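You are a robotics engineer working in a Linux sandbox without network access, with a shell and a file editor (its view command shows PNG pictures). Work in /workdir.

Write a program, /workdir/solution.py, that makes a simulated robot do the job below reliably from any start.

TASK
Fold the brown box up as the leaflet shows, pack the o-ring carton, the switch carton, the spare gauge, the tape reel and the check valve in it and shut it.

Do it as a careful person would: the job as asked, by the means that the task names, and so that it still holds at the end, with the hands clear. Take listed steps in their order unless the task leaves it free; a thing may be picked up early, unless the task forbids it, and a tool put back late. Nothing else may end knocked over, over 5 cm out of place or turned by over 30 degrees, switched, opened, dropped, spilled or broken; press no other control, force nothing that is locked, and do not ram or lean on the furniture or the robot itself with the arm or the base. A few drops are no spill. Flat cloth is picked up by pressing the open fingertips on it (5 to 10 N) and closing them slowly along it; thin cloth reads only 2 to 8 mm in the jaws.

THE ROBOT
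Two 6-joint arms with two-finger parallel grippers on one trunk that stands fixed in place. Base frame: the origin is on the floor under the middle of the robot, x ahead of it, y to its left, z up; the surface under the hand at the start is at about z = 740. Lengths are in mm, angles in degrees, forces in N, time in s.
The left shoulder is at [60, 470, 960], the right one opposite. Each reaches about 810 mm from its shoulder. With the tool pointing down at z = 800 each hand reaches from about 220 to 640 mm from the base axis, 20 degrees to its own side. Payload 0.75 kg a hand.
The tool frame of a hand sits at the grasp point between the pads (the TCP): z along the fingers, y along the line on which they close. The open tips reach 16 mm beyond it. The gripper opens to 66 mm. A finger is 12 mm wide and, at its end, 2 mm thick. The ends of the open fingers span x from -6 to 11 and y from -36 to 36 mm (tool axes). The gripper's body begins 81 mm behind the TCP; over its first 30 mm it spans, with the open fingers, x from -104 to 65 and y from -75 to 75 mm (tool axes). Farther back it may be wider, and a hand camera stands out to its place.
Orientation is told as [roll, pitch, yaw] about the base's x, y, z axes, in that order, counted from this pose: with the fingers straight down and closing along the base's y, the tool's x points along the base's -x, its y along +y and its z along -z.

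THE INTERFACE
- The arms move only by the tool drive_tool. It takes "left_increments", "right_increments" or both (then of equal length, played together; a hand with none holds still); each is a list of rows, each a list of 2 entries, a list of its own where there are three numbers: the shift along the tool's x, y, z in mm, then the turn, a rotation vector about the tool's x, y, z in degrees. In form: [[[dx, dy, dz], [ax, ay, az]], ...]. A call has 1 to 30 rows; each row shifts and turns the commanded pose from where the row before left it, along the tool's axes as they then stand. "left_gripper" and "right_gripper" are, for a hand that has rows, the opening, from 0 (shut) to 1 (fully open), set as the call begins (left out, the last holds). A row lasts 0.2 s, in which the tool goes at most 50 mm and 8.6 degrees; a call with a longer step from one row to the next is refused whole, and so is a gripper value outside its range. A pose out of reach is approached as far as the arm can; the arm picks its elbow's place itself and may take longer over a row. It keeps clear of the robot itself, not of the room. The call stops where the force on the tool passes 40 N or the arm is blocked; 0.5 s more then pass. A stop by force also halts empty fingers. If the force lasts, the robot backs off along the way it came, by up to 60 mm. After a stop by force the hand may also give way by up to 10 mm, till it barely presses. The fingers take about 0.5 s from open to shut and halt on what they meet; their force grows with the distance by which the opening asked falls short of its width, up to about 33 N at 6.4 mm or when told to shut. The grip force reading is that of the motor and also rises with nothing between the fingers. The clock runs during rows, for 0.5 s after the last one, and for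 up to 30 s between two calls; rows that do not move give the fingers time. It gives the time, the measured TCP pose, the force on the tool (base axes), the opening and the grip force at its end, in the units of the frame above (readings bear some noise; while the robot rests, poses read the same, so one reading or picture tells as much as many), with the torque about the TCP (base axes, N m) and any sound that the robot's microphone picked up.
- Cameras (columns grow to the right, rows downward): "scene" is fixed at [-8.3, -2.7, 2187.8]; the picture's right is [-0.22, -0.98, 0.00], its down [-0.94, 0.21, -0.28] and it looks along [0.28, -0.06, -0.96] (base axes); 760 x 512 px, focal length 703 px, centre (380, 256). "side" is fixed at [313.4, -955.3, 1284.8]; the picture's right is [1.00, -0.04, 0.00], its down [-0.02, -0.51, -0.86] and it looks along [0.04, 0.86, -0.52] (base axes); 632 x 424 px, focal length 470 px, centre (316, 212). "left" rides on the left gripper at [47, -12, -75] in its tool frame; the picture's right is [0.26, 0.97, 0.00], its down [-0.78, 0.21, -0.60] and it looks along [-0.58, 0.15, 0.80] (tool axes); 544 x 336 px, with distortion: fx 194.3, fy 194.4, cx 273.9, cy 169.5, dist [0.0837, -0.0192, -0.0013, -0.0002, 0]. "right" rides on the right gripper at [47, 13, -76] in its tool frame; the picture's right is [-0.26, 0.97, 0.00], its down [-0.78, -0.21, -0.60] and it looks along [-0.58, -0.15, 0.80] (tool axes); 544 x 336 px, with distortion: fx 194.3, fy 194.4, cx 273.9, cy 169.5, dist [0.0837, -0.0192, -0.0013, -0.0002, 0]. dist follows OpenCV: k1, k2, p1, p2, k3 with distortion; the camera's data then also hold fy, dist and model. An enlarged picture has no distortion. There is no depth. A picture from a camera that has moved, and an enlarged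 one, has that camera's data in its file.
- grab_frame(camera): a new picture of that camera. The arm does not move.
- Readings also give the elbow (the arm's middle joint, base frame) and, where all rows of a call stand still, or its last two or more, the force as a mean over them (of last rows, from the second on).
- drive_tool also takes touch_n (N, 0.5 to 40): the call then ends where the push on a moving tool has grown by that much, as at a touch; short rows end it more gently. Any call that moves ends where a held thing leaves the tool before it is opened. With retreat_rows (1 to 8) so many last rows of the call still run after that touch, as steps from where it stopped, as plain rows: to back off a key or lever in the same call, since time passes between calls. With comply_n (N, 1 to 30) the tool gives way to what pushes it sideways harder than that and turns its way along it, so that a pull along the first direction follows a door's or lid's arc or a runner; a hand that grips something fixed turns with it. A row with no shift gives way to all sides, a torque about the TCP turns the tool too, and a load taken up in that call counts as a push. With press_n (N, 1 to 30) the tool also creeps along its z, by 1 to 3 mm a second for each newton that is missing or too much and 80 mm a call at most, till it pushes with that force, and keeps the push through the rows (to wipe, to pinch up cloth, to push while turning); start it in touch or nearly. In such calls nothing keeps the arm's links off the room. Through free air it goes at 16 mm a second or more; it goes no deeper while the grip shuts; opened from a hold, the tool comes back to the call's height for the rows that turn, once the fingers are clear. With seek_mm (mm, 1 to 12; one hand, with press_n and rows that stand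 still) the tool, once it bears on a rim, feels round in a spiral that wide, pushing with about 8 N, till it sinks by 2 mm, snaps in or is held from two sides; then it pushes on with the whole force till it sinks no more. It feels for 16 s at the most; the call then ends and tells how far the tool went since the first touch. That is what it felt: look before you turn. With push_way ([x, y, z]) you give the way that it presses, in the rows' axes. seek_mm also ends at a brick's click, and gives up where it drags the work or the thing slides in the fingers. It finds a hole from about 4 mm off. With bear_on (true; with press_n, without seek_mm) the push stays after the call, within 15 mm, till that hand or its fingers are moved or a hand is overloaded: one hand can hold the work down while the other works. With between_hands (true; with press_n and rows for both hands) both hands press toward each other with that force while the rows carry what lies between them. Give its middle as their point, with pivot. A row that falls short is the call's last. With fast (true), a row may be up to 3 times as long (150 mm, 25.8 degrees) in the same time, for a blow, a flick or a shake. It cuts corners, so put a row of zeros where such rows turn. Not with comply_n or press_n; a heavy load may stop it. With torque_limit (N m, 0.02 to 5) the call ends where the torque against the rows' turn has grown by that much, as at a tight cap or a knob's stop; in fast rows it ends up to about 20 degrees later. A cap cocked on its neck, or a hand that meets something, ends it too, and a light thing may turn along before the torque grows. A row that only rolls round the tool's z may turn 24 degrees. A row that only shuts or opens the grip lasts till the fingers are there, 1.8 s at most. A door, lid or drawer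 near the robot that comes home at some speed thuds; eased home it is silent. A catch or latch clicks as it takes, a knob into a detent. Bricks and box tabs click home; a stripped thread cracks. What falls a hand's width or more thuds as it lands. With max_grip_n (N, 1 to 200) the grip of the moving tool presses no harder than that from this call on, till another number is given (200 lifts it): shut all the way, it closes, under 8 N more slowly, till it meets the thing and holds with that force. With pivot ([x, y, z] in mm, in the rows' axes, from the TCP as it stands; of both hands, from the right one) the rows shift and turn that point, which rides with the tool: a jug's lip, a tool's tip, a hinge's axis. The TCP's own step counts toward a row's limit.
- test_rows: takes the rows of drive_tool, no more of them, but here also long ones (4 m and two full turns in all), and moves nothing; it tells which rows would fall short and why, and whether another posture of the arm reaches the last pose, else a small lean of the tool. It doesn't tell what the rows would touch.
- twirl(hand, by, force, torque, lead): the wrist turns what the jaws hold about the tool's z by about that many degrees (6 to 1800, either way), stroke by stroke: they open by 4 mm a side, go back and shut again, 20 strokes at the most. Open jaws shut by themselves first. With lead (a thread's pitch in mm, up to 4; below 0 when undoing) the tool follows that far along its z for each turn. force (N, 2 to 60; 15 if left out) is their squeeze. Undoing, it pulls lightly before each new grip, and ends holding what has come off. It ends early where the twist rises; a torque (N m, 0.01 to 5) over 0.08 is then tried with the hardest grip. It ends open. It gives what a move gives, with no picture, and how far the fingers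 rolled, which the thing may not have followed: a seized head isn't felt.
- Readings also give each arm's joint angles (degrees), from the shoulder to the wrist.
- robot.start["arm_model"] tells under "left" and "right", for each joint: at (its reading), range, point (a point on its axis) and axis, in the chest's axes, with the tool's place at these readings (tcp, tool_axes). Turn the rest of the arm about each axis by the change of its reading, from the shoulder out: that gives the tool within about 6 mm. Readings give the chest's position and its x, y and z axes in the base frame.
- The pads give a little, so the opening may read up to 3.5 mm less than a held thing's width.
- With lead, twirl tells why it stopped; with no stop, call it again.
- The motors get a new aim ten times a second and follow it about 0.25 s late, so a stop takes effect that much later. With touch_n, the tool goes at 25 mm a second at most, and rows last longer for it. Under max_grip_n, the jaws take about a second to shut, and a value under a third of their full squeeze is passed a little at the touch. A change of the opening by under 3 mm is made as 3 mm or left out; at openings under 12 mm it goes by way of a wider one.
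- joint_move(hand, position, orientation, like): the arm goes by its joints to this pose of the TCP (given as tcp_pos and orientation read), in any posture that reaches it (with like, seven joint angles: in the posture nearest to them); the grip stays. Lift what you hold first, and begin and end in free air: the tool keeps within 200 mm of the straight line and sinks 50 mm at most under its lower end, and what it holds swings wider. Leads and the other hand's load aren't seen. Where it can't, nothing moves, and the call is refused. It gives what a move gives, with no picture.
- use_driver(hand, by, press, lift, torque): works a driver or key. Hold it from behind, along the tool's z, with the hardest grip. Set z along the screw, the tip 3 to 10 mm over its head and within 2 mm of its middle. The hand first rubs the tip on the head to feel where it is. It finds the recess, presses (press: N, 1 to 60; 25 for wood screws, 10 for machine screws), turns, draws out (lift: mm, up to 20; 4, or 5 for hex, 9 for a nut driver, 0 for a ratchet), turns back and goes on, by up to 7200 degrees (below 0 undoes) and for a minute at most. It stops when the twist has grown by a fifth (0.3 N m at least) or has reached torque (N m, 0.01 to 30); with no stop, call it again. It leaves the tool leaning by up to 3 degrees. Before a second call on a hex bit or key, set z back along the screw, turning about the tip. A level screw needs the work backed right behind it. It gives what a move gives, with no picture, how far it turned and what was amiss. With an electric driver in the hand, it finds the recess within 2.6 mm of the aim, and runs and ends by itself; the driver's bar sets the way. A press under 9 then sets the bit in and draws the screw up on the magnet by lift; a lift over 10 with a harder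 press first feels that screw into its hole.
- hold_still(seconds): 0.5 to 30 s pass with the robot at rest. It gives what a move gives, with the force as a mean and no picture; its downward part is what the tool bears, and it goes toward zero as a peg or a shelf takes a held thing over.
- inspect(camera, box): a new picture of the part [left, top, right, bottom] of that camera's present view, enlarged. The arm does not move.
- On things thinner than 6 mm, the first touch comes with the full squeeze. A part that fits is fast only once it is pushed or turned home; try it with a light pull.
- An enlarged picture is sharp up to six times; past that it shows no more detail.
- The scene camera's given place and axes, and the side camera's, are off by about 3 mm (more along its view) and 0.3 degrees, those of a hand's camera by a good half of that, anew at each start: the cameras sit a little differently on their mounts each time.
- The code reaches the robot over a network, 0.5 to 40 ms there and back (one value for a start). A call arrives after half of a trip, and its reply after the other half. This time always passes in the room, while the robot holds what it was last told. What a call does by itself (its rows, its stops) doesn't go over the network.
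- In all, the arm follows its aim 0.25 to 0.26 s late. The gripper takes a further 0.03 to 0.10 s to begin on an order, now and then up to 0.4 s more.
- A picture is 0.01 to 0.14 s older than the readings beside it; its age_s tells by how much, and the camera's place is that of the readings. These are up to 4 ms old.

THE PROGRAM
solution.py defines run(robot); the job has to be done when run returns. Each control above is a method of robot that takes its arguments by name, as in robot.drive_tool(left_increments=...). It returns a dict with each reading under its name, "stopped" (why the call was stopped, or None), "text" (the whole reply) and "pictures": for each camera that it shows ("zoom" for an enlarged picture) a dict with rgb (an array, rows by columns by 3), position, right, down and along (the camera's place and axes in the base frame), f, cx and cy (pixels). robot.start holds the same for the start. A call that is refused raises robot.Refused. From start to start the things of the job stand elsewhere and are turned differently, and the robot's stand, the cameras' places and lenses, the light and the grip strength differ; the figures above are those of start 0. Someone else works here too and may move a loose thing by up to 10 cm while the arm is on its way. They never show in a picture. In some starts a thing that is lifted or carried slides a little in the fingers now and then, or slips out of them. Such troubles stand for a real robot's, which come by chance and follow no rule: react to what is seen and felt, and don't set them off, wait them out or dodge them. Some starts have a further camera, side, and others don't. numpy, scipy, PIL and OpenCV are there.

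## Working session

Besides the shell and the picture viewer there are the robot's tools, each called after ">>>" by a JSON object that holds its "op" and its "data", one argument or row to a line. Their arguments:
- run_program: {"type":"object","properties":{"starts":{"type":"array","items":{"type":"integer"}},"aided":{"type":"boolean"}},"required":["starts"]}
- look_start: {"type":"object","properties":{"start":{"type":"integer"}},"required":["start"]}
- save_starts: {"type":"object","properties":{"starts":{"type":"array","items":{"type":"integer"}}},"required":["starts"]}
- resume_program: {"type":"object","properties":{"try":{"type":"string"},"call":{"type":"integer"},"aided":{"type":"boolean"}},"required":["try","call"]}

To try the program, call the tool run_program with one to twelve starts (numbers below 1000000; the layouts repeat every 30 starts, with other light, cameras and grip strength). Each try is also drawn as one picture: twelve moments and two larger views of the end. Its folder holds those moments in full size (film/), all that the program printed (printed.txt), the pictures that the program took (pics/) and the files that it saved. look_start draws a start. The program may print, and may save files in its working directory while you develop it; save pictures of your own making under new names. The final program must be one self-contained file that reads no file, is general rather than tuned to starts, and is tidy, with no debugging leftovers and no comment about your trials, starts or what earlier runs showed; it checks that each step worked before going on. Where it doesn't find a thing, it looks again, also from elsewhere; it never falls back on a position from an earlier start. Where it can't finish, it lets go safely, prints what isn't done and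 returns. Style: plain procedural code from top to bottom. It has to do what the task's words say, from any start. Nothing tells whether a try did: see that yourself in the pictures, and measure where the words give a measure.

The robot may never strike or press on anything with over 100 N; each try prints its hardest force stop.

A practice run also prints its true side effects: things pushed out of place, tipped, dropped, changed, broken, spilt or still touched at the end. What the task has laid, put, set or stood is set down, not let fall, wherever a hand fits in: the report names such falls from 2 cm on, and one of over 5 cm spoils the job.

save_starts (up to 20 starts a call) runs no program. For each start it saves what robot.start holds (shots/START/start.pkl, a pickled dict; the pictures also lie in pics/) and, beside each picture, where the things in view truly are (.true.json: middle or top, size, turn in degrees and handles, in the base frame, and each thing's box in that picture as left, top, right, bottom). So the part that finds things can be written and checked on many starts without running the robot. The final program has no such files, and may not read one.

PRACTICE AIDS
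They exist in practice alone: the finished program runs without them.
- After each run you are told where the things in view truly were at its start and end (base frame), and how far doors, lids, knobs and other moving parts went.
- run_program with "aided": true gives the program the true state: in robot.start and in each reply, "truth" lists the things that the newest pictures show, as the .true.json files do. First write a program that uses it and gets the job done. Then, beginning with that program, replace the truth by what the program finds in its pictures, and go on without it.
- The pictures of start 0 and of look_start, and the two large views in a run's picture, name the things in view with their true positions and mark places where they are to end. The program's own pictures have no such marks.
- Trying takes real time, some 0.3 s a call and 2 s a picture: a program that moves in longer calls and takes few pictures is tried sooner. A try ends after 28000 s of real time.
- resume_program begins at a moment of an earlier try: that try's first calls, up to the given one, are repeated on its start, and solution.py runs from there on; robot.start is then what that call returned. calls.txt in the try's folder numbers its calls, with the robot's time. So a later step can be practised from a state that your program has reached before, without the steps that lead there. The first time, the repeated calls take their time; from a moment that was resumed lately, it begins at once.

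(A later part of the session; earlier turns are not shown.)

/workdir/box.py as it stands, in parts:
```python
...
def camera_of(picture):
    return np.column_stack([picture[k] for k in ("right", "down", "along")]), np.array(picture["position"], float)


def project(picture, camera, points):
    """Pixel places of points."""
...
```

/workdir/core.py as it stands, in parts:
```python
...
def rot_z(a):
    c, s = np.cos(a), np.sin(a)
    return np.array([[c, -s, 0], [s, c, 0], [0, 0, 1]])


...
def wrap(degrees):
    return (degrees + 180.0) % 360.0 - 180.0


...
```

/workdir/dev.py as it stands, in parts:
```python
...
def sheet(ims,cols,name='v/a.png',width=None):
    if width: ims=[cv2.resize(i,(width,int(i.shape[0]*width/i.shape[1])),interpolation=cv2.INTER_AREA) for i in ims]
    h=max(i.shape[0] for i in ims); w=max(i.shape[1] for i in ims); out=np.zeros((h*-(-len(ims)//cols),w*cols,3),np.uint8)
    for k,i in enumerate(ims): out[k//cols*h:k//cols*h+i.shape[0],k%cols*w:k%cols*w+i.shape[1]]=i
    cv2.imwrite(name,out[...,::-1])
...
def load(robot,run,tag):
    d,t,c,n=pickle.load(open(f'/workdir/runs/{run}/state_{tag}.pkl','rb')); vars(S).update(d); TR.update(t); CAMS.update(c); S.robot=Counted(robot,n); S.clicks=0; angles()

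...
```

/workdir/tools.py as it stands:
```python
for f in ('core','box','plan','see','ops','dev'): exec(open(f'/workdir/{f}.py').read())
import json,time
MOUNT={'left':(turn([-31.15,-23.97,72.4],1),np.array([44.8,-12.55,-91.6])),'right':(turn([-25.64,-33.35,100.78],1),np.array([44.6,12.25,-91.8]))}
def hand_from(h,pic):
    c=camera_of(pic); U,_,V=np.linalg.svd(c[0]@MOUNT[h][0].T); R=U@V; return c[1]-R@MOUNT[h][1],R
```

View /workdir/start0/pics/000_scene.png

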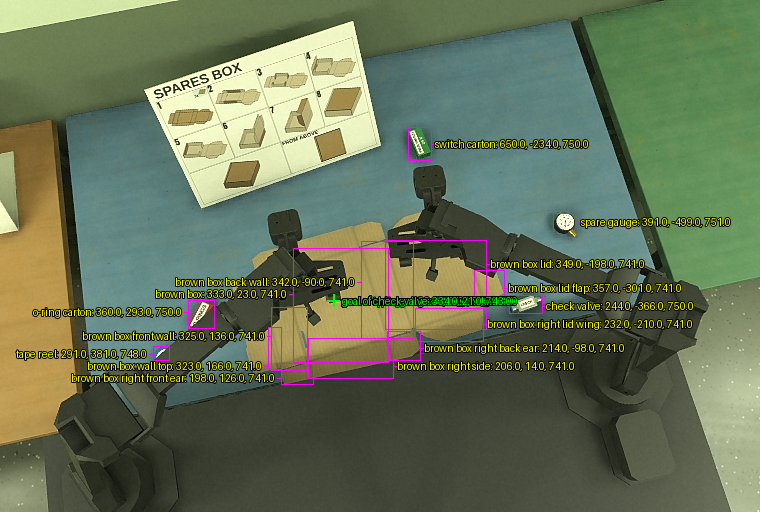

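```bash
cd /workdir; cat > find.py <<'EOF'


# Each thing: length, width and height, and how it looks from above (colour, then a rectangle or a disc).
CLOTH, WHITE = (74, 100, 98), (210, 220, 172)
THINGS = {
    "tape reel": ((52, 52, 17), [((56, 92, 145), 0, 0, 26), (WHITE, 0, 0, 19), ((60, 65, 55), 0, 0, 6.5)]),
    "o-ring carton": ((60, 40, 20), [((158, 55, 42), -30, -20, 30, 20), (WHITE, -27, 1, 27, 17)]),
    "spare gauge": ((42, 42, 22), [((164, 141, 49), 18, -5.5, 36, 5.5), ((30, 32, 28), 0, 0, 21), (WHITE, 0, 0, 19)]),
    "switch carton": ((65, 30, 20), [((37, 115, 51), -32.5, -15, 32.5, 15), (WHITE, -29.5, 0, 29.5, 12.5)]),
    "check valve": ((68, 24, 20), [((50, 90, 160), -34, -7, 34, 7), ((150, 160, 130), -31, -7.5, 31, 7.5),
                                   ((140, 150, 120), -20, -12, 20, 12), (WHITE, -15, -7, 15, 7)]),
}


def hues(rgb):
    """Lightness and two colour differences, on which the light's strength and cast are only offsets."""
    red, green, blue = cv2.split(np.log(rgb.astype(np.float32) + 20))
    return cv2.merge([0.3 * (red + green + blue), 1.5 * (red - green), 0.75 * (red + green) - 1.5 * blue])


def from_above(view, image, z, step, middle=(500, 0), half=(400, 700)):
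    """An image of a view laid out on a level plane; also the x and y of its rows and columns."""
    xs, ys = (np.arange(m - h, m + h, step) for m, h in zip(middle, half))
    grid = np.stack([*np.meshgrid(xs, ys, indexing="ij"), np.full((len(xs), len(ys)), z)], -1)
    pixels = project(view.picture, view.camera, grid.reshape(-1, 3)).reshape(len(xs), len(ys), 2)
    return cv2.remap(image, pixels.astype(np.float32), None, cv2.INTER_LINEAR), xs, ys


def painted(name, yaw, step):
    """A thing as it looks from above, and the weight of each pixel of that."""
    n = int(44 / step)
    grid = np.mgrid[-n:n + 1, -n:n + 1].transpose(1, 2, 0) * step @ rot_z(np.radians(yaw))[:2, :2]
    image, nearest = np.zeros((2 * n + 1, 2 * n + 1, 3)) + CLOTH, np.inf
    for colour, *shape in THINGS[name][1]:
        outside = (np.linalg.norm(grid - shape[:2], axis=2) - shape[2] if len(shape) == 3
                   else np.maximum(shape[:2] - grid, grid - shape[2:]).max(2))
        image += np.clip(0.5 - outside / (1.5 * step), 0, 1)[..., None] * (colour - image)
        nearest = np.minimum(nearest, outside)
    return hues(image), np.interp(nearest, (0, 1, 6, 7), (1, 0.5, 0.5, 0)).astype(np.float32)


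def likeness(image, pattern, weight):
    """How like a pattern an image is at each place, from -1 to 1."""
    def total(a, b):
        return cv2.matchTemplate(a, b.astype(np.float32), cv2.TM_CCORR)
    weight = weight / weight.sum()
    pattern = pattern - (pattern * weight[..., None]).sum((0, 1))
    spread = total((image * image).sum(2), weight) - sum(total(plane, weight) ** 2 for plane in cv2.split(image))
    wanted = ((pattern * pattern).sum(2) * weight).sum()
    return total(image, pattern * weight[..., None]) / np.sqrt(wanted * np.maximum(spread, 0.3 * wanted))


def match(view, name, middle, half, step, yaws, allowed=None):
    """The place and turn at which a thing best fits a view: (likeness, x, y, yaw)."""
    image, xs, ys = from_above(view, view.picture["rgb"], TABLE + THINGS[name][0][2], step, middle, np.add(half, 44))
    image, n, best = hues(image), int(44 / step), (-1.0, 0, 0, 0)
    for yaw in [0] if name == "tape reel" else yaws:
        score = likeness(image, *painted(name, yaw, step))
        if allowed:
            score *= allowed(xs[n:-n], ys[n:-n])
        _, value, _, (column, row) = cv2.minMaxLoc(score)
        best = max(best, (value, xs[row + n], ys[column + n], yaw))
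    return best
EOF
cat > t1.py <<'EOF'
exec(open('/workdir/tools.py').read()); exec(open('/workdir/find.py').read())
for s in (0,4,7,8,13,17,18):
    d=pickle.load(open(f'runs/052_start{s}/data.pkl','rb')); b=d['truth']['brown box']
    off=np.array([d['box']['x'],d['box']['y']])-b['centre'][:2]
    for n in THINGS:
        t=d['truth'].get(n)
        if not t: print(s,n,'no truth'); continue
        c=np.array(t['centre'][:2]); yaw=t['yaw']
        if n=='spare gauge': c=c+7.5*rot_z(np.radians(yaw))[:2,1]; yaw-=90
        t0=time.time(); m=match(d['full'],n,(500,0),(400,700),2.5,range(0,360,15)); t1=time.time()
        z=match(d['zoom'][n],n,m[1:3],(30,30),1.5,range(0,360,10)); z=match(d['zoom'][n],n,z[1:3],(4,4),.75,z[3]+np.arange(-8,9,2))
        h=match(d['hand'][n],n,z[1:3],(25,25),1.5,z[3]+np.arange(-20,21,10)); h=match(d['hand'][n],n,h[1:3],(4,4),.75,h[3]+np.arange(-8,9,2))
        f=lambda m:'%.2f %5.1f %5.1f %4.0f'%(m[0],*(np.array(m[1:3])-c-off),wrap(m[3]-yaw))
        print('%2d %-14s'%(s,n),f(m),'|',f(z),'|',f(h),'| %.1f %.1f'%(t1-t0,time.time()-t1))
EOF
python3 t1.py
```

```text
 0 tape reel      0.92  -0.4  -0.0  154 | 0.95  -1.7  -1.3  154 | 0.95  -2.4  -0.5  154 | 0.1 0.0
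 0 o-ring carton  0.74  -1.9  -2.0    6 | 0.77  -3.2  -1.0    0 | 0.83  -2.4  -0.3    0 | 0.8 0.3
 0 spare gauge    0.83   2.9   1.6  -12 | 0.84   0.1   1.1   -9 | 0.88  -0.6   0.3   -3 | 0.8 0.3
 0 switch carton  0.65   0.6   2.5    7 | 0.75   0.1   1.2    0 | 0.86   0.1   1.2    0 | 0.8 0.3
 0 check valve    0.75   1.6   2.0    7 | 0.76  -0.4   0.7    0 | 0.82  -0.4  -0.8   -2 | 0.8 0.4
 4 tape reel      0.83   2.4  -1.8   18 | 0.92   2.7  -0.1   18 | 0.94   3.4  -0.8   18 | 0.1 0.0
 4 o-ring carton  0.70   2.9  -0.3    6 | 0.75   2.4   0.7    0 | 0.84   2.4   0.7    0 | 0.8 0.3
 4 spare gauge    0.82  -0.1  -0.5  -16 | 0.87  -1.3   2.0   -9 | 0.90   0.2   1.3   -3 | 0.8 0.3
 4 switch carton  0.78  -0.1   1.7   -2 | 0.83  -1.3   0.4   -1 | 0.78   0.9   0.4   -1 | 0.8 0.3
 4 check valve    0.83  -0.1  -0.8 -176 | 0.83  -1.3   0.9  179 | 0.83   0.2  -0.6  179 | 0.8 0.3
 7 tape reel      0.92   3.5   0.2  -68 | 0.95   3.7  -0.3  -68 | 0.95   5.2   1.2  -68 | 0.0 0.0
 7 o-ring carton  0.67   4.5  -2.3   -2 | 0.68   5.5  -2.1   -1 | 0.84   7.0  -1.3   -1 | 0.8 0.3
 7 spare gauge    0.79  -3.6   4.5   -1 | 0.81  -4.1   2.5    2 | 0.83  -2.6   2.5    2 | 0.8 0.3
 7 switch carton  0.72  -3.5   2.2   -5 | 0.77  -4.8   0.2   -1 | 0.88  -4.0  -0.6   -1 | 0.8 0.3
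 7 check valve    0.80  -3.5  -0.8 -177 | 0.78  -4.8  -2.1 -179 | 0.80  -2.5  -1.3 -179 | 0.8 0.4
 8 tape reel      0.89  -0.9  -1.3    5 | 0.92  -0.7  -1.8    5 | 0.96  -0.7  -0.3    5 | 0.0 0.0
 8 o-ring carton  0.67  -0.4  -0.8    6 | 0.74  -0.9  -2.1    0 | 0.85  -0.9  -0.6    0 | 0.8 0.3
 8 spare gauge    0.81   1.2   0.9    5 | 0.82  -0.0   0.4    2 | 0.89   1.5  -0.3   -2 | 0.8 0.3
 8 switch carton  0.67   0.6  -0.3    7 | 0.78  -0.7  -0.8    0 | 0.88   0.8  -1.6    0 | 0.8 0.3
 8 check valve    0.80  -3.4  -0.3    4 | 0.79  -3.2  -0.1    0 | 0.77  -7.7  -0.8    2 | 0.8 0.3
13 tape reel      0.92   0.1  -1.6 -162 | 0.94  -1.1  -0.6 -162 | 0.94   0.4  -1.3 -162 | 0.0 0.0
13 o-ring carton  0.66   0.6  -0.1   -5 | 0.70  -0.6  -0.6    0 | 0.83   0.9  -0.6    0 | 0.8 0.3
13 spare gauge    0.77   0.0  -0.9   11 | 0.83  -0.5   0.8    5 | 0.79  -1.2   0.1    3 | 0.8 0.3
13 switch carton  0.76  -0.4   1.9    5 | 0.81  -1.6   1.4    0 | 0.88  -2.4   1.4    0 | 0.8 0.3
13 check valve    0.80  -0.9   2.9  176 | 0.77  -1.4   2.4 -179 | 0.85  -2.9   1.7  179 | 0.8 0.4
17 tape reel      0.86  -1.7   0.5  101 | 0.91   0.0  -0.0  101 | 0.92   0.8   0.7  101 | 0.1 0.0
17 o-ring carton  0.67  -2.2  -3.0   -3 | 0.70  -0.5  -0.5    0 | 0.82  -0.5   0.2    0 | 0.9 0.3
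17 spare gauge    0.84   1.7   2.1    7 | 0.86   2.0   1.6    4 | 0.83  -0.3   1.6    2 | 0.9 0.3
17 switch carton  0.77   1.8  -0.0   -4 | 0.84   2.0   1.0    0 | 0.89   0.5   0.2    0 | 0.8 0.3
17 check valve    0.83  -1.7   0.5 -175 | 0.84   0.0   0.7 -179 | 0.79  -2.2   0.7 -179 | 0.8 0.4
18 tape reel      0.89   0.1  -0.2 -153 | 0.92  -1.9  -0.7 -153 | 0.96  -1.9   0.0 -153 | 0.1 0.0
18 o-ring carton  0.64  -1.9  -0.2    6 | 0.73  -2.4  -1.5    1 | 0.85  -2.4  -0.7    1 | 0.8 0.3
18 spare gauge    0.83   0.8   0.1   10 | 0.81   0.3   0.3   11 | 0.83   1.8   0.3    3 | 0.8 0.3
18 switch carton  0.70   2.1   0.3    6 | 0.79   0.9   0.5   -1 | 0.89   2.4  -0.2    1 | 0.8 0.3
18 check valve    0.77  -0.4   3.8 -180 | 0.75  -1.6   2.5 -179 | 0.83  -0.9   3.3 -177 | 0.8 0.4
```

```bash
cd /workdir; cat > t2.py <<'EOF'
exec(open('/workdir/tools.py').read()); exec(open('/workdir/find.py').read())
import glob
for s in range(20):
    st=pickle.load(open(f'shots/{s}/start.pkl','rb')); pic=st['pictures']['scene']; view=SimpleNamespace(picture=pic,camera=camera_of(pic))
    tr=json.load(open(glob.glob(f'shots/{s}/pics/*scene.true.json')[0])); tr=tr if isinstance(tr,list) else tr.get('things',tr); tr={t['name']:t for t in tr}
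    out='%2d'%s
    for n in THINGS:
        m=match(view,n,(500,0),(400,700),2.5,range(0,360,15)); t=tr.get(n)
        c=np.array(t['centre'][:2]) if t else np.array([0,0])
        m2=match(view,n,(500,0),(400,700),2.5,range(0,360,15),lambda xs,ys:np.hypot(xs[:,None]-c[0],ys[None]-c[1])>40)
        who=[k[:2] for k,u in tr.items() if not k.startswith('brown') and np.hypot(u['centre'][0]-m2[1],u['centre'][1]-m2[2])<35] or ['%d,%d'%m2[1:3]]
        out+=' | %.2f %s %.2f %-8s'%(m[0],'ok' if np.hypot(*(m[1:3]-c))<18 else 'XX',m2[0],who[0])
    print(out)
EOF
python3 t2.py
```

```text
 0 | 0.41 XX 0.41 sp       | 0.49 XX 0.49 781,643  | 0.84 ok 0.50 336,-514 | 0.64 ok 0.54 683,-154 | 0.76 ok 0.61 456,146 
 1 | 0.86 ok 0.39 316,208  | 0.78 ok 0.51 733,-146 | 0.50 ok 0.49 ta       | 0.70 ok 0.52 738,168  | 0.59 XX 0.59 423,261 
 2 | 0.89 ok 0.44 518,211  | 0.53 XX 0.53 496,288  | 0.82 ok 0.51 ch       | 0.74 ok 0.50 758,318  | 0.77 ok 0.57 468,253 
 3 | 0.93 ok 0.46 sp       | 0.68 ok 0.49 653,-596 | 0.84 ok 0.52 ch       | 0.80 ok 0.60 308,-616 | 0.82 ok 0.59 286,-251
 4 | 0.83 ok 0.47 sp       | 0.69 ok 0.51 798,583  | 0.80 ok 0.49 ta       | 0.77 ok 0.62 283,-609 | 0.59 XX 0.59 sw      
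 5 | 0.85 ok 0.38 341,3    | 0.64 ok 0.49 756,-201 | 0.75 ok 0.53 ch       | 0.51 XX 0.51 691,81   | 0.57 XX 0.57 256,621 
 6 | 0.96 ok 0.42 sp       | 0.72 ok 0.47 401,-186 | 0.74 ok 0.50 ta       | 0.50 XX 0.50 698,-166 | 0.76 ok 0.55 sp      
 7 | 0.48 XX 0.48 ch       | 0.64 ok 0.50 663,-79  | 0.79 ok 0.53 ch       | 0.69 ok 0.53 666,-189 | 0.79 ok 0.55 343,121 
 8 | 0.87 ok 0.43 ch       | 0.66 ok 0.49 746,-19  | 0.54 ok 0.50 276,-319 | 0.55 ok 0.52 798,-99  | 0.79 ok 0.56 538,-269
 9 | 0.82 ok 0.45 421,-239 | 0.63 XX 0.49 418,-601 | 0.80 ok 0.54 ch       | 0.76 ok 0.56 798,143  | 0.82 ok 0.64 303,193 
10 | 0.91 ok 0.44 ch       | 0.80 ok 0.48 648,6    | 0.70 ok 0.51 ch       | 0.51 XX 0.51 636,-106 | 0.79 ok 0.57 sp      
11 | 0.90 ok 0.43 ch       | 0.77 ok 0.47 288,601  | 0.75 ok 0.51 ch       | 0.70 ok 0.60 306,-606 | 0.80 ok 0.55 371,198 
12 | 0.46 XX 0.46 sp       | 0.60 XX 0.50 728,-59  | 0.86 ok 0.53 ch       | 0.71 ok 0.54 741,-169 | 0.58 ok 0.56 386,-281
13 | 0.67 ok 0.41 501,216  | 0.66 ok 0.50 663,13   | 0.79 ok 0.53 ta       | 0.52 XX 0.52 686,151  | 0.74 ok 0.53 343,-169
14 | 0.52 XX 0.52 sp       | 0.58 ok 0.51 326,338  | 0.85 ok 0.52 ch       | 0.82 ok 0.50 726,-236 | 0.82 ok 0.62 398,216 
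15 | 0.81 ok 0.48 sp       | 0.49 XX 0.49 711,-66  | 0.82 ok 0.53 ch       | 0.81 ok 0.52 748,-171 | 0.82 ok 0.56 271,113 
16 | 0.85 ok 0.53 sp       | 0.70 ok 0.48 633,-29  | 0.87 ok 0.49 ta       | 0.68 ok 0.53 821,376  | 0.82 ok 0.58 446,-289
17 | 0.85 ok 0.46 sp       | 0.66 ok 0.48 418,358  | 0.87 ok 0.51 ch       | 0.77 ok 0.57 288,-521 | 0.81 ok 0.54 613,281 
18 | 0.88 ok 0.44 ch       | 0.48 XX 0.48 698,-111 | 0.80 ok 0.53 ta       | 0.69 ok 0.52 698,231  | 0.79 ok 0.57 561,-241
19 | 0.50 XX 0.50 sp       | 0.63 XX 0.50 316,-659 | 0.76 ok 0.48 ch       | 0.72 ok 0.52 701,-331 | 0.76 ok 0.54 571,73  
```

```bash
cd /workdir; cat > t3.py <<'EOF'
exec(open('/workdir/tools.py').read()); exec(open('/workdir/find.py').read())
ims=[]
for kind in ('full','hand'):
  for n in THINGS:
    acc=[]
    for s in (0,4,7,8,13,17,18):
        d=pickle.load(open(f'runs/052_start{s}/data.pkl','rb')); t=d['truth'][n]; v=d['full'] if kind=='full' else d['hand'][n]
        z=match(v,n,t['centre'][:2],(30,30),1.5,range(0,360,10)); z=match(v,n,z[1:3],(4,4),.75,z[3]+np.arange(-8,9,2))
        g=np.mgrid[-44:44:.4,-44:44:.4].transpose(2,1,0)[::-1]; P=np.dstack([g,np.full(g.shape[:2],0.)])@rot_z(np.radians(z[3])).T+[z[1],z[2],TABLE+THINGS[n][0][2]]
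        im=cv2.remap(v.picture['rgb'],project(v.picture,v.camera,P.reshape(-1,3)).reshape(220,220,2).astype(np.float32),None,1).astype(float)
        ring=np.median(np.vstack([im[:10].reshape(-1,3),im[-10:].reshape(-1,3)]),0); acc.append(im*np.array(CLOTH)/ring)
        if n=='tape reel': print(kind,s,ring)
    a=np.median(acc,0); ims.append(np.clip(a,0,255).astype(np.uint8))
    pick={'o-ring carton':[(0,9,22,4),(0,-8,15,3),(0,-16,20,2),(0,15.5,22,1)],'switch carton':[(0,6,22,3),(0,-7,10,2),(22,-8,5,4),(0,11.5,22,.6)],'check valve':[(0,0,12,3),(0,10,15,1),(26,0,3,4),(33,0,1,3)],'spare gauge':[(0,0,14,14),(29,0,5,3)],'tape reel':[(0,0,4,4),(0,13,4,4),(0,23,3,1.5)]}[n]
    for x,y,hx,hy in pick: print(kind,n,(x,y),a[(abs(g[...,0]-x)<hx)&(abs(g[...,1]-y)<hy)].mean(0).round())
sheet(ims,5)
EOF
python3 t3.py
```

```text
full 0 [ 94. 130. 130.]
full 4 [63. 88. 87.]
full 7 [ 80. 113. 110.]
full 8 [ 81. 109. 105.]
full 13 [ 81. 112. 109.]
full 17 [ 88. 122. 118.]
full 18 [74. 95. 91.]
full tape reel (0, 0) [46. 51. 35.]
full tape reel (0, 13) [190. 196. 161.]
full tape reel (0, 23) [ 49.  81. 118.]
full o-ring carton (0, 9) [144. 149. 114.]
full o-ring carton (0, -8) [172. 116.  87.]
full o-ring carton (0, -16) [136.  51.  35.]
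full o-ring carton (0, 15.5) [210. 195. 161.]
full spare gauge (0, 0) [185. 192. 159.]
full spare gauge (29, 0) [136. 122.  53.]
full switch carton (0, 6) [150. 155. 116.]
full switch carton (0, -7) [108. 156.  96.]
full switch carton (22, -8) [ 40. 110.  46.]
full switch carton (0, 11.5) [186. 202. 160.]
full check valve (0, 0) [158. 163. 122.]
full check valve (0, 10) [134. 143. 111.]
full check valve (26, 0) [118. 128. 101.]
full check valve (33, 0) [60. 82. 86.]
hand 0 [109. 137. 133.]
hand 4 [ 80. 112. 113.]
hand 7 [ 87. 120. 120.]
hand 8 [73. 99. 97.]
hand 13 [ 91. 122. 114.]
hand 17 [104. 139. 135.]
hand 18 [ 68.  97. 100.]
hand tape reel (0, 0) [45. 50. 39.]
hand tape reel (0, 13) [176. 181. 152.]
hand tape reel (0, 23) [ 43.  81. 129.]
hand o-ring carton (0, 9) [141. 143. 114.]
hand o-ring carton (0, -8) [162. 103.  82.]
hand o-ring carton (0, -16) [142.  39.  23.]
hand o-ring carton (0, 15.5) [191. 178. 146.]
hand spare gauge (0, 0) [174. 176. 154.]
hand spare gauge (29, 0) [123. 109.  46.]
hand switch carton (0, 6) [142. 143. 115.]
hand switch carton (0, -7) [ 98. 140.  88.]
hand switch carton (22, -8) [ 34. 109.  44.]
hand switch carton (0, 11.5) [171. 188. 148.]
hand check valve (0, 0) [150. 153. 117.]
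hand check valve (0, 10) [119. 128.  96.]
hand check valve (26, 0) [104. 113.  85.]
hand check valve (33, 0) [ 50.  79. 101.]
```

View /workdir/v/a.png

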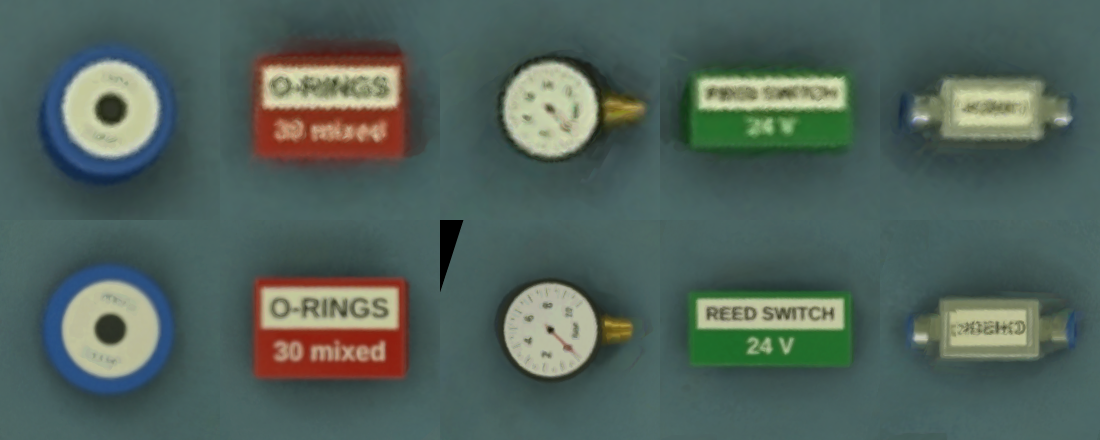

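```bash
cd /workdir; cat > find.py <<'EOF'


# Each thing: length, width and height, and how it looks from above (colour, then a rectangle or a disc).
CLOTH, WHITE, PRINT = (74, 100, 98), (195, 198, 163), (142, 146, 115)
THINGS = {
    "tape reel": ((52, 52, 17), [((46, 81, 124), 0, 0, 26), (WHITE, 0, 0, 19), ((45, 50, 37), 0, 0, 6.5)]),
    "o-ring carton": ((60, 40, 20), [((140, 45, 29), -30, -20, 30, 20), (WHITE, -27, 1, 27, 17),
                                     (PRINT, -24, 5, 24, 13), ((167, 110, 85), -22, -12, 22, -5)]),
    "spare gauge": ((42, 42, 22), [((130, 115, 50), 18, -5, 35, 5), ((35, 40, 32), 0, 0, 21), ((182, 187, 158), 0, 0, 19)]),
    "switch carton": ((65, 30, 20), [((37, 110, 45), -32.5, -15, 32.5, 15), (WHITE, -29.5, 0, 29.5, 12.5),
                                     (PRINT, -26, 3, 26, 9), ((103, 148, 92), -9, -9, 9, -4)]),
    "check valve": ((68, 24, 20), [((50, 80, 105), -34, -7, 34, 7), ((112, 122, 94), -31, -7.5, 31, 7.5),
                                   ((127, 136, 104), -20, -12, 20, 12), (WHITE, -15, -7, 15, 7), (PRINT, -13, -3, 13, 3)]),
}


def hues(rgb):
    """Lightness and two colour differences, on which the light's strength and cast are only offsets."""
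    red, green, blue = cv2.split(np.log(rgb.astype(np.float32) + 20))
    return cv2.merge([0.3 * (red + green + blue), 1.5 * (red - green), 0.75 * (red + green) - 1.5 * blue])


def is_cloth(rgb):
    red, green, blue = cv2.split(rgb.astype(np.float32))
    return (blue > 1.12 * red) & (green > 1.1 * red) & (blue > 0.8 * green) & (blue < 1.25 * green) & (blue > 35)


def from_above(view, image, z, step, middle=(500, 0), half=(400, 700)):
    """An image of a view laid out on a level plane; also the x and y of its rows and columns."""
    xs, ys = (np.arange(m - h, m + h, step) for m, h in zip(middle, half))
    grid = np.stack([*np.meshgrid(xs, ys, indexing="ij"), np.full((len(xs), len(ys)), z)], -1)
    pixels = project(view.picture, view.camera, grid.reshape(-1, 3)).reshape(len(xs), len(ys), 2)
    return cv2.remap(image, pixels.astype(np.float32), None, cv2.INTER_LINEAR), xs, ys


def painted(name, yaw, step):
    """A thing as it looks from above, and the weight of each pixel of that."""
    n = int(44 / step)
    grid = np.mgrid[-n:n + 1, -n:n + 1].transpose(1, 2, 0) * step @ rot_z(np.radians(yaw))[:2, :2]
    image, nearest = np.zeros((2 * n + 1, 2 * n + 1, 3)) + CLOTH, np.inf
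    for colour, *shape in THINGS[name][1]:
        outside = (np.linalg.norm(grid - shape[:2], axis=2) - shape[2] if len(shape) == 3
                   else np.maximum(shape[:2] - grid, grid - shape[2:]).max(2))
        image += np.clip(0.5 - outside / (1.5 * step), 0, 1)[..., None] * (colour - image)
        nearest = np.minimum(nearest, outside)
    return hues(image), np.interp(nearest, (0, 1, 6, 7), (1, 0.5, 0.5, 0))


def likeness(image, pattern, weight):
    """How like a pattern an image is at each place, 1 at the most."""
    def total(a, b):
        return cv2.matchTemplate(a, b.astype(np.float32), cv2.TM_CCORR)
    weight = weight / weight.sum()
    mean = (pattern * weight[..., None]).sum((0, 1))
    means = np.dstack([total(plane, weight) for plane in cv2.split(image)])
    spread, wanted = total((image * image).sum(2), weight) - (means * means).sum(2), (((pattern - mean) ** 2).sum(2) * weight).sum()
    return (total(image, (pattern - mean) * weight[..., None]) / np.sqrt(wanted * np.maximum(spread, 0.3 * wanted))
            - (means - mean) ** 2 @ [0.2, 0.6, 0.6])


def match(view, name, middle, half, step, yaws, allowed=None):
    """The place and turn at which a thing best fits a view: (likeness, x, y, yaw)."""
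    rgb = view.picture["rgb"]
    image, xs, ys = from_above(view, rgb, TABLE + THINGS[name][0][2], step, middle, np.add(half, 44))
    cloth = rgb[is_cloth(rgb)]
    image = hues(image * (CLOTH / np.median(cloth, 0) if len(cloth) > 500 else 1.0))
    n, best = int(44 / step), (-1.0, 0, 0, 0)
    for yaw in [0] if name == "tape reel" else yaws:
        score = likeness(image, *painted(name, yaw, step))
        if allowed:
            score *= allowed(xs[n:-n], ys[n:-n])
        _, value, _, (column, row) = cv2.minMaxLoc(score)
        best = max(best, (value, xs[row + n], ys[column + n], yaw))
    return best
EOF
python3 t2.py; python3 t1.py
```

```text
 0 | 0.35 XX 0.35 sp       | 0.39 XX 0.39 676,-16  | 0.84 ok 0.50 ch       | 0.67 ok 0.35 683,-154 | 0.76 ok 0.55 456,148 
 1 | 0.85 ok 0.27 sp       | 0.84 ok 0.40 736,-146 | 0.52 ok 0.49 ta       | 0.71 ok 0.33 748,-256 | 0.54 XX 0.54 sp      
 2 | 0.89 ok 0.37 ch       | 0.38 XX 0.38 673,16   | 0.81 ok 0.51 ch       | 0.77 ok 0.34 343,-356 | 0.78 ok 0.51 sp      
 3 | 0.93 ok 0.37 sp       | 0.69 ok 0.38 673,166  | 0.83 ok 0.52 ch       | 0.82 ok 0.47 308,-616 | 0.81 ok 0.59 sp      
 4 | 0.81 ok 0.37 sp       | 0.69 ok 0.37 696,213  | 0.80 ok 0.50 ta       | 0.78 ok 0.52 283,-609 | 0.59 XX 0.59 sp      
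 5 | 0.86 ok 0.31 ch       | 0.65 ok 0.38 756,-201 | 0.77 ok 0.53 ch       | 0.38 ok 0.32 688,81   | 0.56 ok 0.50 sp      
 6 | 0.96 ok 0.34 ch       | 0.73 ok 0.38 733,-36  | 0.76 ok 0.48 ta       | 0.39 XX 0.39 453,-571 | 0.77 ok 0.60 sp      
 7 | 0.41 XX 0.41 ch       | 0.69 ok 0.39 663,-79  | 0.82 ok 0.53 ch       | 0.72 ok 0.35 218,-564 | 0.80 ok 0.58 sp      
 8 | 0.87 ok 0.37 ch       | 0.68 ok 0.40 743,-19  | 0.49 ok 0.48 ch       | 0.51 ok 0.34 443,-401 | 0.82 ok 0.47 536,-284
 9 | 0.82 ok 0.39 sp       | 0.63 ok 0.37 746,-171 | 0.83 ok 0.56 ch       | 0.80 ok 0.36 791,141  | 0.83 ok 0.57 sp      
10 | 0.91 ok 0.36 ch       | 0.83 ok 0.39 828,698  | 0.72 ok 0.52 ch       | 0.39 XX 0.39 383,-629 | 0.79 ok 0.60 sp      
11 | 0.89 ok 0.36 ch       | 0.82 ok 0.37 681,-14  | 0.74 ok 0.51 ch       | 0.71 ok 0.49 303,-606 | 0.79 ok 0.57 sp      
12 | 0.41 XX 0.41 sp       | 0.41 ok 0.37 731,-59  | 0.86 ok 0.54 ch       | 0.72 ok 0.35 741,-169 | 0.60 ok 0.58 sp      
13 | 0.64 ok 0.27 sp       | 0.70 ok 0.39 646,-131 | 0.75 ok 0.53 ta       | 0.34 XX 0.34 336,-569 | 0.74 ok 0.48 sp      
14 | 0.42 XX 0.42 sp       | 0.56 ok 0.38 703,-126 | 0.86 ok 0.53 ch       | 0.84 ok 0.34 ch       | 0.82 ok 0.61 sp      
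15 | 0.80 ok 0.41 ch       | 0.37 XX 0.37 713,-66  | 0.84 ok 0.54 ch       | 0.85 ok 0.34 ch       | 0.84 ok 0.60 sp      
16 | 0.85 ok 0.45 sp       | 0.73 ok 0.37 673,-24  | 0.87 ok 0.51 ch       | 0.64 ok 0.36 308,-624 | 0.84 ok 0.58 sp      
17 | 0.85 ok 0.40 sp       | 0.70 ok 0.35 708,16   | 0.86 ok 0.51 ch       | 0.81 ok 0.43 288,-521 | 0.83 ok 0.57 sp      
18 | 0.87 ok 0.36 ch       | 0.39 XX 0.39 693,-54  | 0.80 ok 0.50 ta       | 0.70 ok 0.34 311,-321 | 0.78 ok 0.49 sp      
19 | 0.44 XX 0.44 sp       | 0.64 ok 0.38 693,-194 | 0.79 ok 0.49 ch       | 0.74 ok 0.33 431,-469 | 0.76 ok 0.57 sp      
 0 tape reel      0.92  -0.4  -0.0  154 | 0.94  -1.7  -1.3  154 | 0.95  -2.4  -0.5  154 | 0.1 0.1
 0 o-ring carton  0.77  -1.9  -2.0    6 | 0.79  -3.2  -1.0    0 | 0.89  -2.4  -0.3    0 | 0.9 0.4
 0 spare gauge    0.82   2.9   1.6  -12 | 0.82   0.1   1.1   -9 | 0.87  -0.6   0.3   -3 | 0.8 0.3
 0 switch carton  0.66   0.6   2.5    7 | 0.78   0.1   1.2    0 | 0.89   0.1   1.2    0 | 0.8 0.4
 0 check valve    0.76   1.6   2.0    7 | 0.76  -0.4   0.7    0 | 0.83  -0.4  -0.8   -2 | 0.8 0.4
 4 tape reel      0.81   2.4  -1.8   18 | 0.90   2.7  -0.1   18 | 0.94   3.4  -0.8   18 | 0.1 0.1
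 4 o-ring carton  0.70   2.9  -0.3    6 | 0.77   2.4   0.7    0 | 0.88   2.4   0.7    0 | 0.9 0.4
 4 spare gauge    0.81  -0.1  -0.5  -16 | 0.86  -1.3   2.0   -7 | 0.90   0.2   1.3   -3 | 0.9 0.4
 4 switch carton  0.80  -0.1  -0.8   -2 | 0.85  -1.3   0.9   -1 | 0.80   0.9   0.2   -1 | 0.9 0.4
 4 check valve    0.85  -0.1  -0.8    4 | 0.84  -1.3   0.9   -1 | 0.86   0.2   0.2   -1 | 0.9 0.4
 7 tape reel      0.91   3.5   0.2  -68 | 0.94   3.7  -0.3  -68 | 0.95   5.2   1.2  -68 | 0.1 0.1
 7 o-ring carton  0.71   4.5  -2.3   -2 | 0.71   5.5  -2.1   -1 | 0.89   7.0  -0.6   -1 | 0.9 0.4
 7 spare gauge    0.81  -3.6   4.5   -1 | 0.83  -4.1   2.5    2 | 0.87  -2.6   2.5    2 | 0.9 0.4
 7 switch carton  0.73  -3.5   2.2   -5 | 0.79  -4.8   0.2   -1 | 0.92  -4.0  -0.6   -1 | 0.9 0.4
 7 check valve    0.81  -3.5  -0.8    3 | 0.78  -4.8  -2.1  179 | 0.82  -2.5  -1.3 -179 | 0.9 0.4
 8 tape reel      0.89  -0.9  -1.3    5 | 0.91  -0.7  -1.8    5 | 0.96  -0.7  -0.3    5 | 0.1 0.1
 8 o-ring carton  0.69  -0.4  -0.8    6 | 0.76  -0.9  -2.1    0 | 0.90  -0.9  -0.6    0 | 0.9 0.4
 8 spare gauge    0.81   1.2   0.9    5 | 0.80  -0.0   0.4    2 | 0.89   1.5  -0.3   -2 | 0.9 0.4
 8 switch carton  0.69   0.6  -0.3    7 | 0.80  -0.7  -0.8    0 | 0.90   0.8  -1.6    0 | 0.9 0.4
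 8 check valve    0.82  -3.4  -0.3    4 | 0.80  -3.2  -0.1    0 | 0.79  -6.9  -0.8    2 | 0.9 0.4
13 tape reel      0.91   0.1  -1.6 -162 | 0.93  -0.4  -0.6 -162 | 0.94   0.4  -1.3 -162 | 0.1 0.1
13 o-ring carton  0.70   0.6  -0.1   -5 | 0.73   0.1  -0.6    0 | 0.87   0.9  -0.6    0 | 0.9 0.4
13 spare gauge    0.72   0.0   1.6   11 | 0.79  -0.5   1.1    5 | 0.80  -1.2   0.3    1 | 1.0 0.3
13 switch carton  0.79  -0.4   1.9    5 | 0.83  -1.6   1.4    0 | 0.91  -2.4   1.4    0 | 0.9 0.4
13 check valve    0.79  -0.9   2.9   -4 | 0.77  -1.4   2.4  179 | 0.88  -2.1   1.7  179 | 0.9 0.4
17 tape reel      0.86  -1.7   0.5  101 | 0.90   0.0  -0.0  101 | 0.92   0.8   0.7  101 | 0.1 0.1
17 o-ring carton  0.71  -2.2  -3.0   -3 | 0.73  -0.5  -0.5    0 | 0.87  -0.5   0.2    0 | 0.9 0.4
17 spare gauge    0.84   1.7   2.1    7 | 0.85   2.0   1.6    4 | 0.88   0.5   1.6    2 | 0.9 0.4
17 switch carton  0.80   1.8  -0.0   -4 | 0.86   2.0   1.0    0 | 0.93   0.5   0.2    0 | 0.9 0.4
17 check valve    0.84  -1.7   0.5 -175 | 0.85   0.0   0.7 -179 | 0.82  -2.2   0.7 -179 | 0.9 0.4
18 tape reel      0.88   0.1  -0.2 -153 | 0.91  -1.9  -0.7 -153 | 0.96  -1.9   0.0 -153 | 0.1 0.0
18 o-ring carton  0.64  -1.9  -0.2    6 | 0.73  -2.4  -1.5    1 | 0.89  -1.6  -1.5    1 | 0.9 0.4
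18 spare gauge    0.81   0.8   0.1   10 | 0.80   1.0   0.3   11 | 0.87   1.8   0.3    3 | 0.9 0.4
18 switch carton  0.71   2.1   0.3    6 | 0.80   0.9  -0.2   -1 | 0.92   2.4  -0.2    1 | 0.9 0.4
18 check valve    0.78  -0.4   3.8    0 | 0.75  -1.6   2.5    1 | 0.84  -0.1   4.0    1 | 0.8 0.4
```

```bash
cd /workdir; python3 - <<'EOF'
s=open('find.py').read()
a=s.index('def painted'); b=s.index('def likeness')
s=s[:a]+'''def outside(shape, points):
    """How far points lie outside a rectangle or a disc."""
    if len(shape) == 3:
        return np.linalg.norm(points - shape[:2], axis=-1) - shape[2]
    return np.maximum(shape[:2] - points, points - shape[2:]).max(-1)


def body(name, x, y, yaw):
    """Points all through a thing that lies at this place."""
    grid = np.mgrid[-36:37:4, -28:29:4].reshape(2, -1).T.astype(float)
    grid = grid[np.min([outside(shape, grid) for _, *shape in THINGS[name][1]], 0) <= 1.5]
    points = np.vstack([np.insert(grid, 2, z, 1) for z in (8, THINGS[name][0][2] + 2)])
    return points @ rot_z(np.radians(yaw)).T + [x, y, TABLE]


def painted(name, yaw, step):
    """A thing as it looks from above, and the weight of each pixel of that."""
    n = int(44 / step)
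    grid = np.mgrid[-n:n + 1, -n:n + 1].transpose(1, 2, 0) * step @ rot_z(np.radians(yaw))[:2, :2]
    image, nearest = np.zeros((2 * n + 1, 2 * n + 1, 3)) + CLOTH, np.inf
    for colour, *shape in THINGS[name][1]:
        image += np.clip(0.5 - outside(shape, grid) / (1.5 * step), 0, 1)[..., None] * (colour - image)
        nearest = np.minimum(nearest, outside(shape, grid))
    return hues(image), np.interp(nearest, (0, 1, 6, 7), (1, 0.5, 0.5, 0))


'''+s[b:]
s+='''

def survey(view):
    """Note the table's top, and the leaflet that leans back on it."""
    rgb, xs, ys = from_above(view, view.picture["rgb"], TABLE, 5.0, (560, 0), (440, 800))
    rgb = cv2.medianBlur(rgb, 3)

    def largest(mask):
        _, labels, stats, _ = cv2.connectedComponentsWithStats(mask.astype(np.uint8))
        return labels == 1 + np.argmax(stats[1:, 4])

    def filled(mask):
        hull = cv2.convexHull(cv2.findNonZero(mask.astype(np.uint8)))
        return cv2.fillConvexPoly(np.zeros(mask.shape, np.uint8), hull, 1) > 0
    cloth = cv2.morphologyEx(is_cloth(rgb).astype(np.uint8), cv2.MORPH_OPEN, np.ones((5, 5)))
    top = filled(largest(cv2.dilate(cloth, np.ones((21, 21)))) & (cloth > 0))
    paper = (rgb.min(2) > 1.15 * np.median(rgb[cloth > 0][:, 2])) & cv2.dilate(top.astype(np.uint8), np.ones((81, 1))).astype(bool)
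    sheet = filled(largest(cv2.morphologyEx(paper.astype(np.uint8), cv2.MORPH_CLOSE, np.ones((5, 5)))))
    rows, columns = (index[::7] for index in np.nonzero(sheet))
    height = 0.75 * (xs[rows] - xs[sheet.argmax(0)[columns]])
    points, eye = np.column_stack([xs[rows], ys[columns], np.full(len(rows), TABLE)]), view.camera[1]
    S.leaflet = (points + (eye - points) * (height / (eye[2] - TABLE))[:, None])[height < 200]
    S.table = SimpleNamespace(xs=xs, ys=ys, edge=5.0 * cv2.distanceTransform((top & ~sheet).astype(np.uint8), cv2.DIST_L2, 5))


def inland(x, y):
    """How far places are from the table's edges and the leaflet."""
    t = S.table
    return t.edge[np.clip(np.searchsorted(t.xs, x), 0, len(t.xs) - 1), np.clip(np.searchsorted(t.ys, y), 0, len(t.ys) - 1)]
'''
open('find.py','w').write(s)
EOF
cat > t4.py <<'EOF'
exec(open('/workdir/tools.py').read()); exec(open('/workdir/find.py').read())
ims=[]
for s in range(20):
    st=pickle.load(open(f'shots/{s}/start.pkl','rb')); pic=st['pictures']['scene']; view=SimpleNamespace(picture=pic,camera=camera_of(pic))
    if s in (0,4,7,8,13,17,18): view=pickle.load(open(f'runs/052_start{s}/data.pkl','rb'))['full']
    survey(view); rgb=from_above(view,view.picture['rgb'],TABLE,5.0,(560,0),(440,800))[0].copy()
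    rgb[(S.table.edge>0)&(S.table.edge<8)]=(255,0,0)
    for p in S.leaflet: rgb[int((p[0]-120)/5),int((p[1]+800)/5)]=(0,0,255)
    for y in (-400,0,400): rgb[::3,(y+800)//5]=255
    ims.append(rgb[::-1,::-1])
sheet(ims,4)
EOF
python3 t4.py
```

```text
(no output)
```

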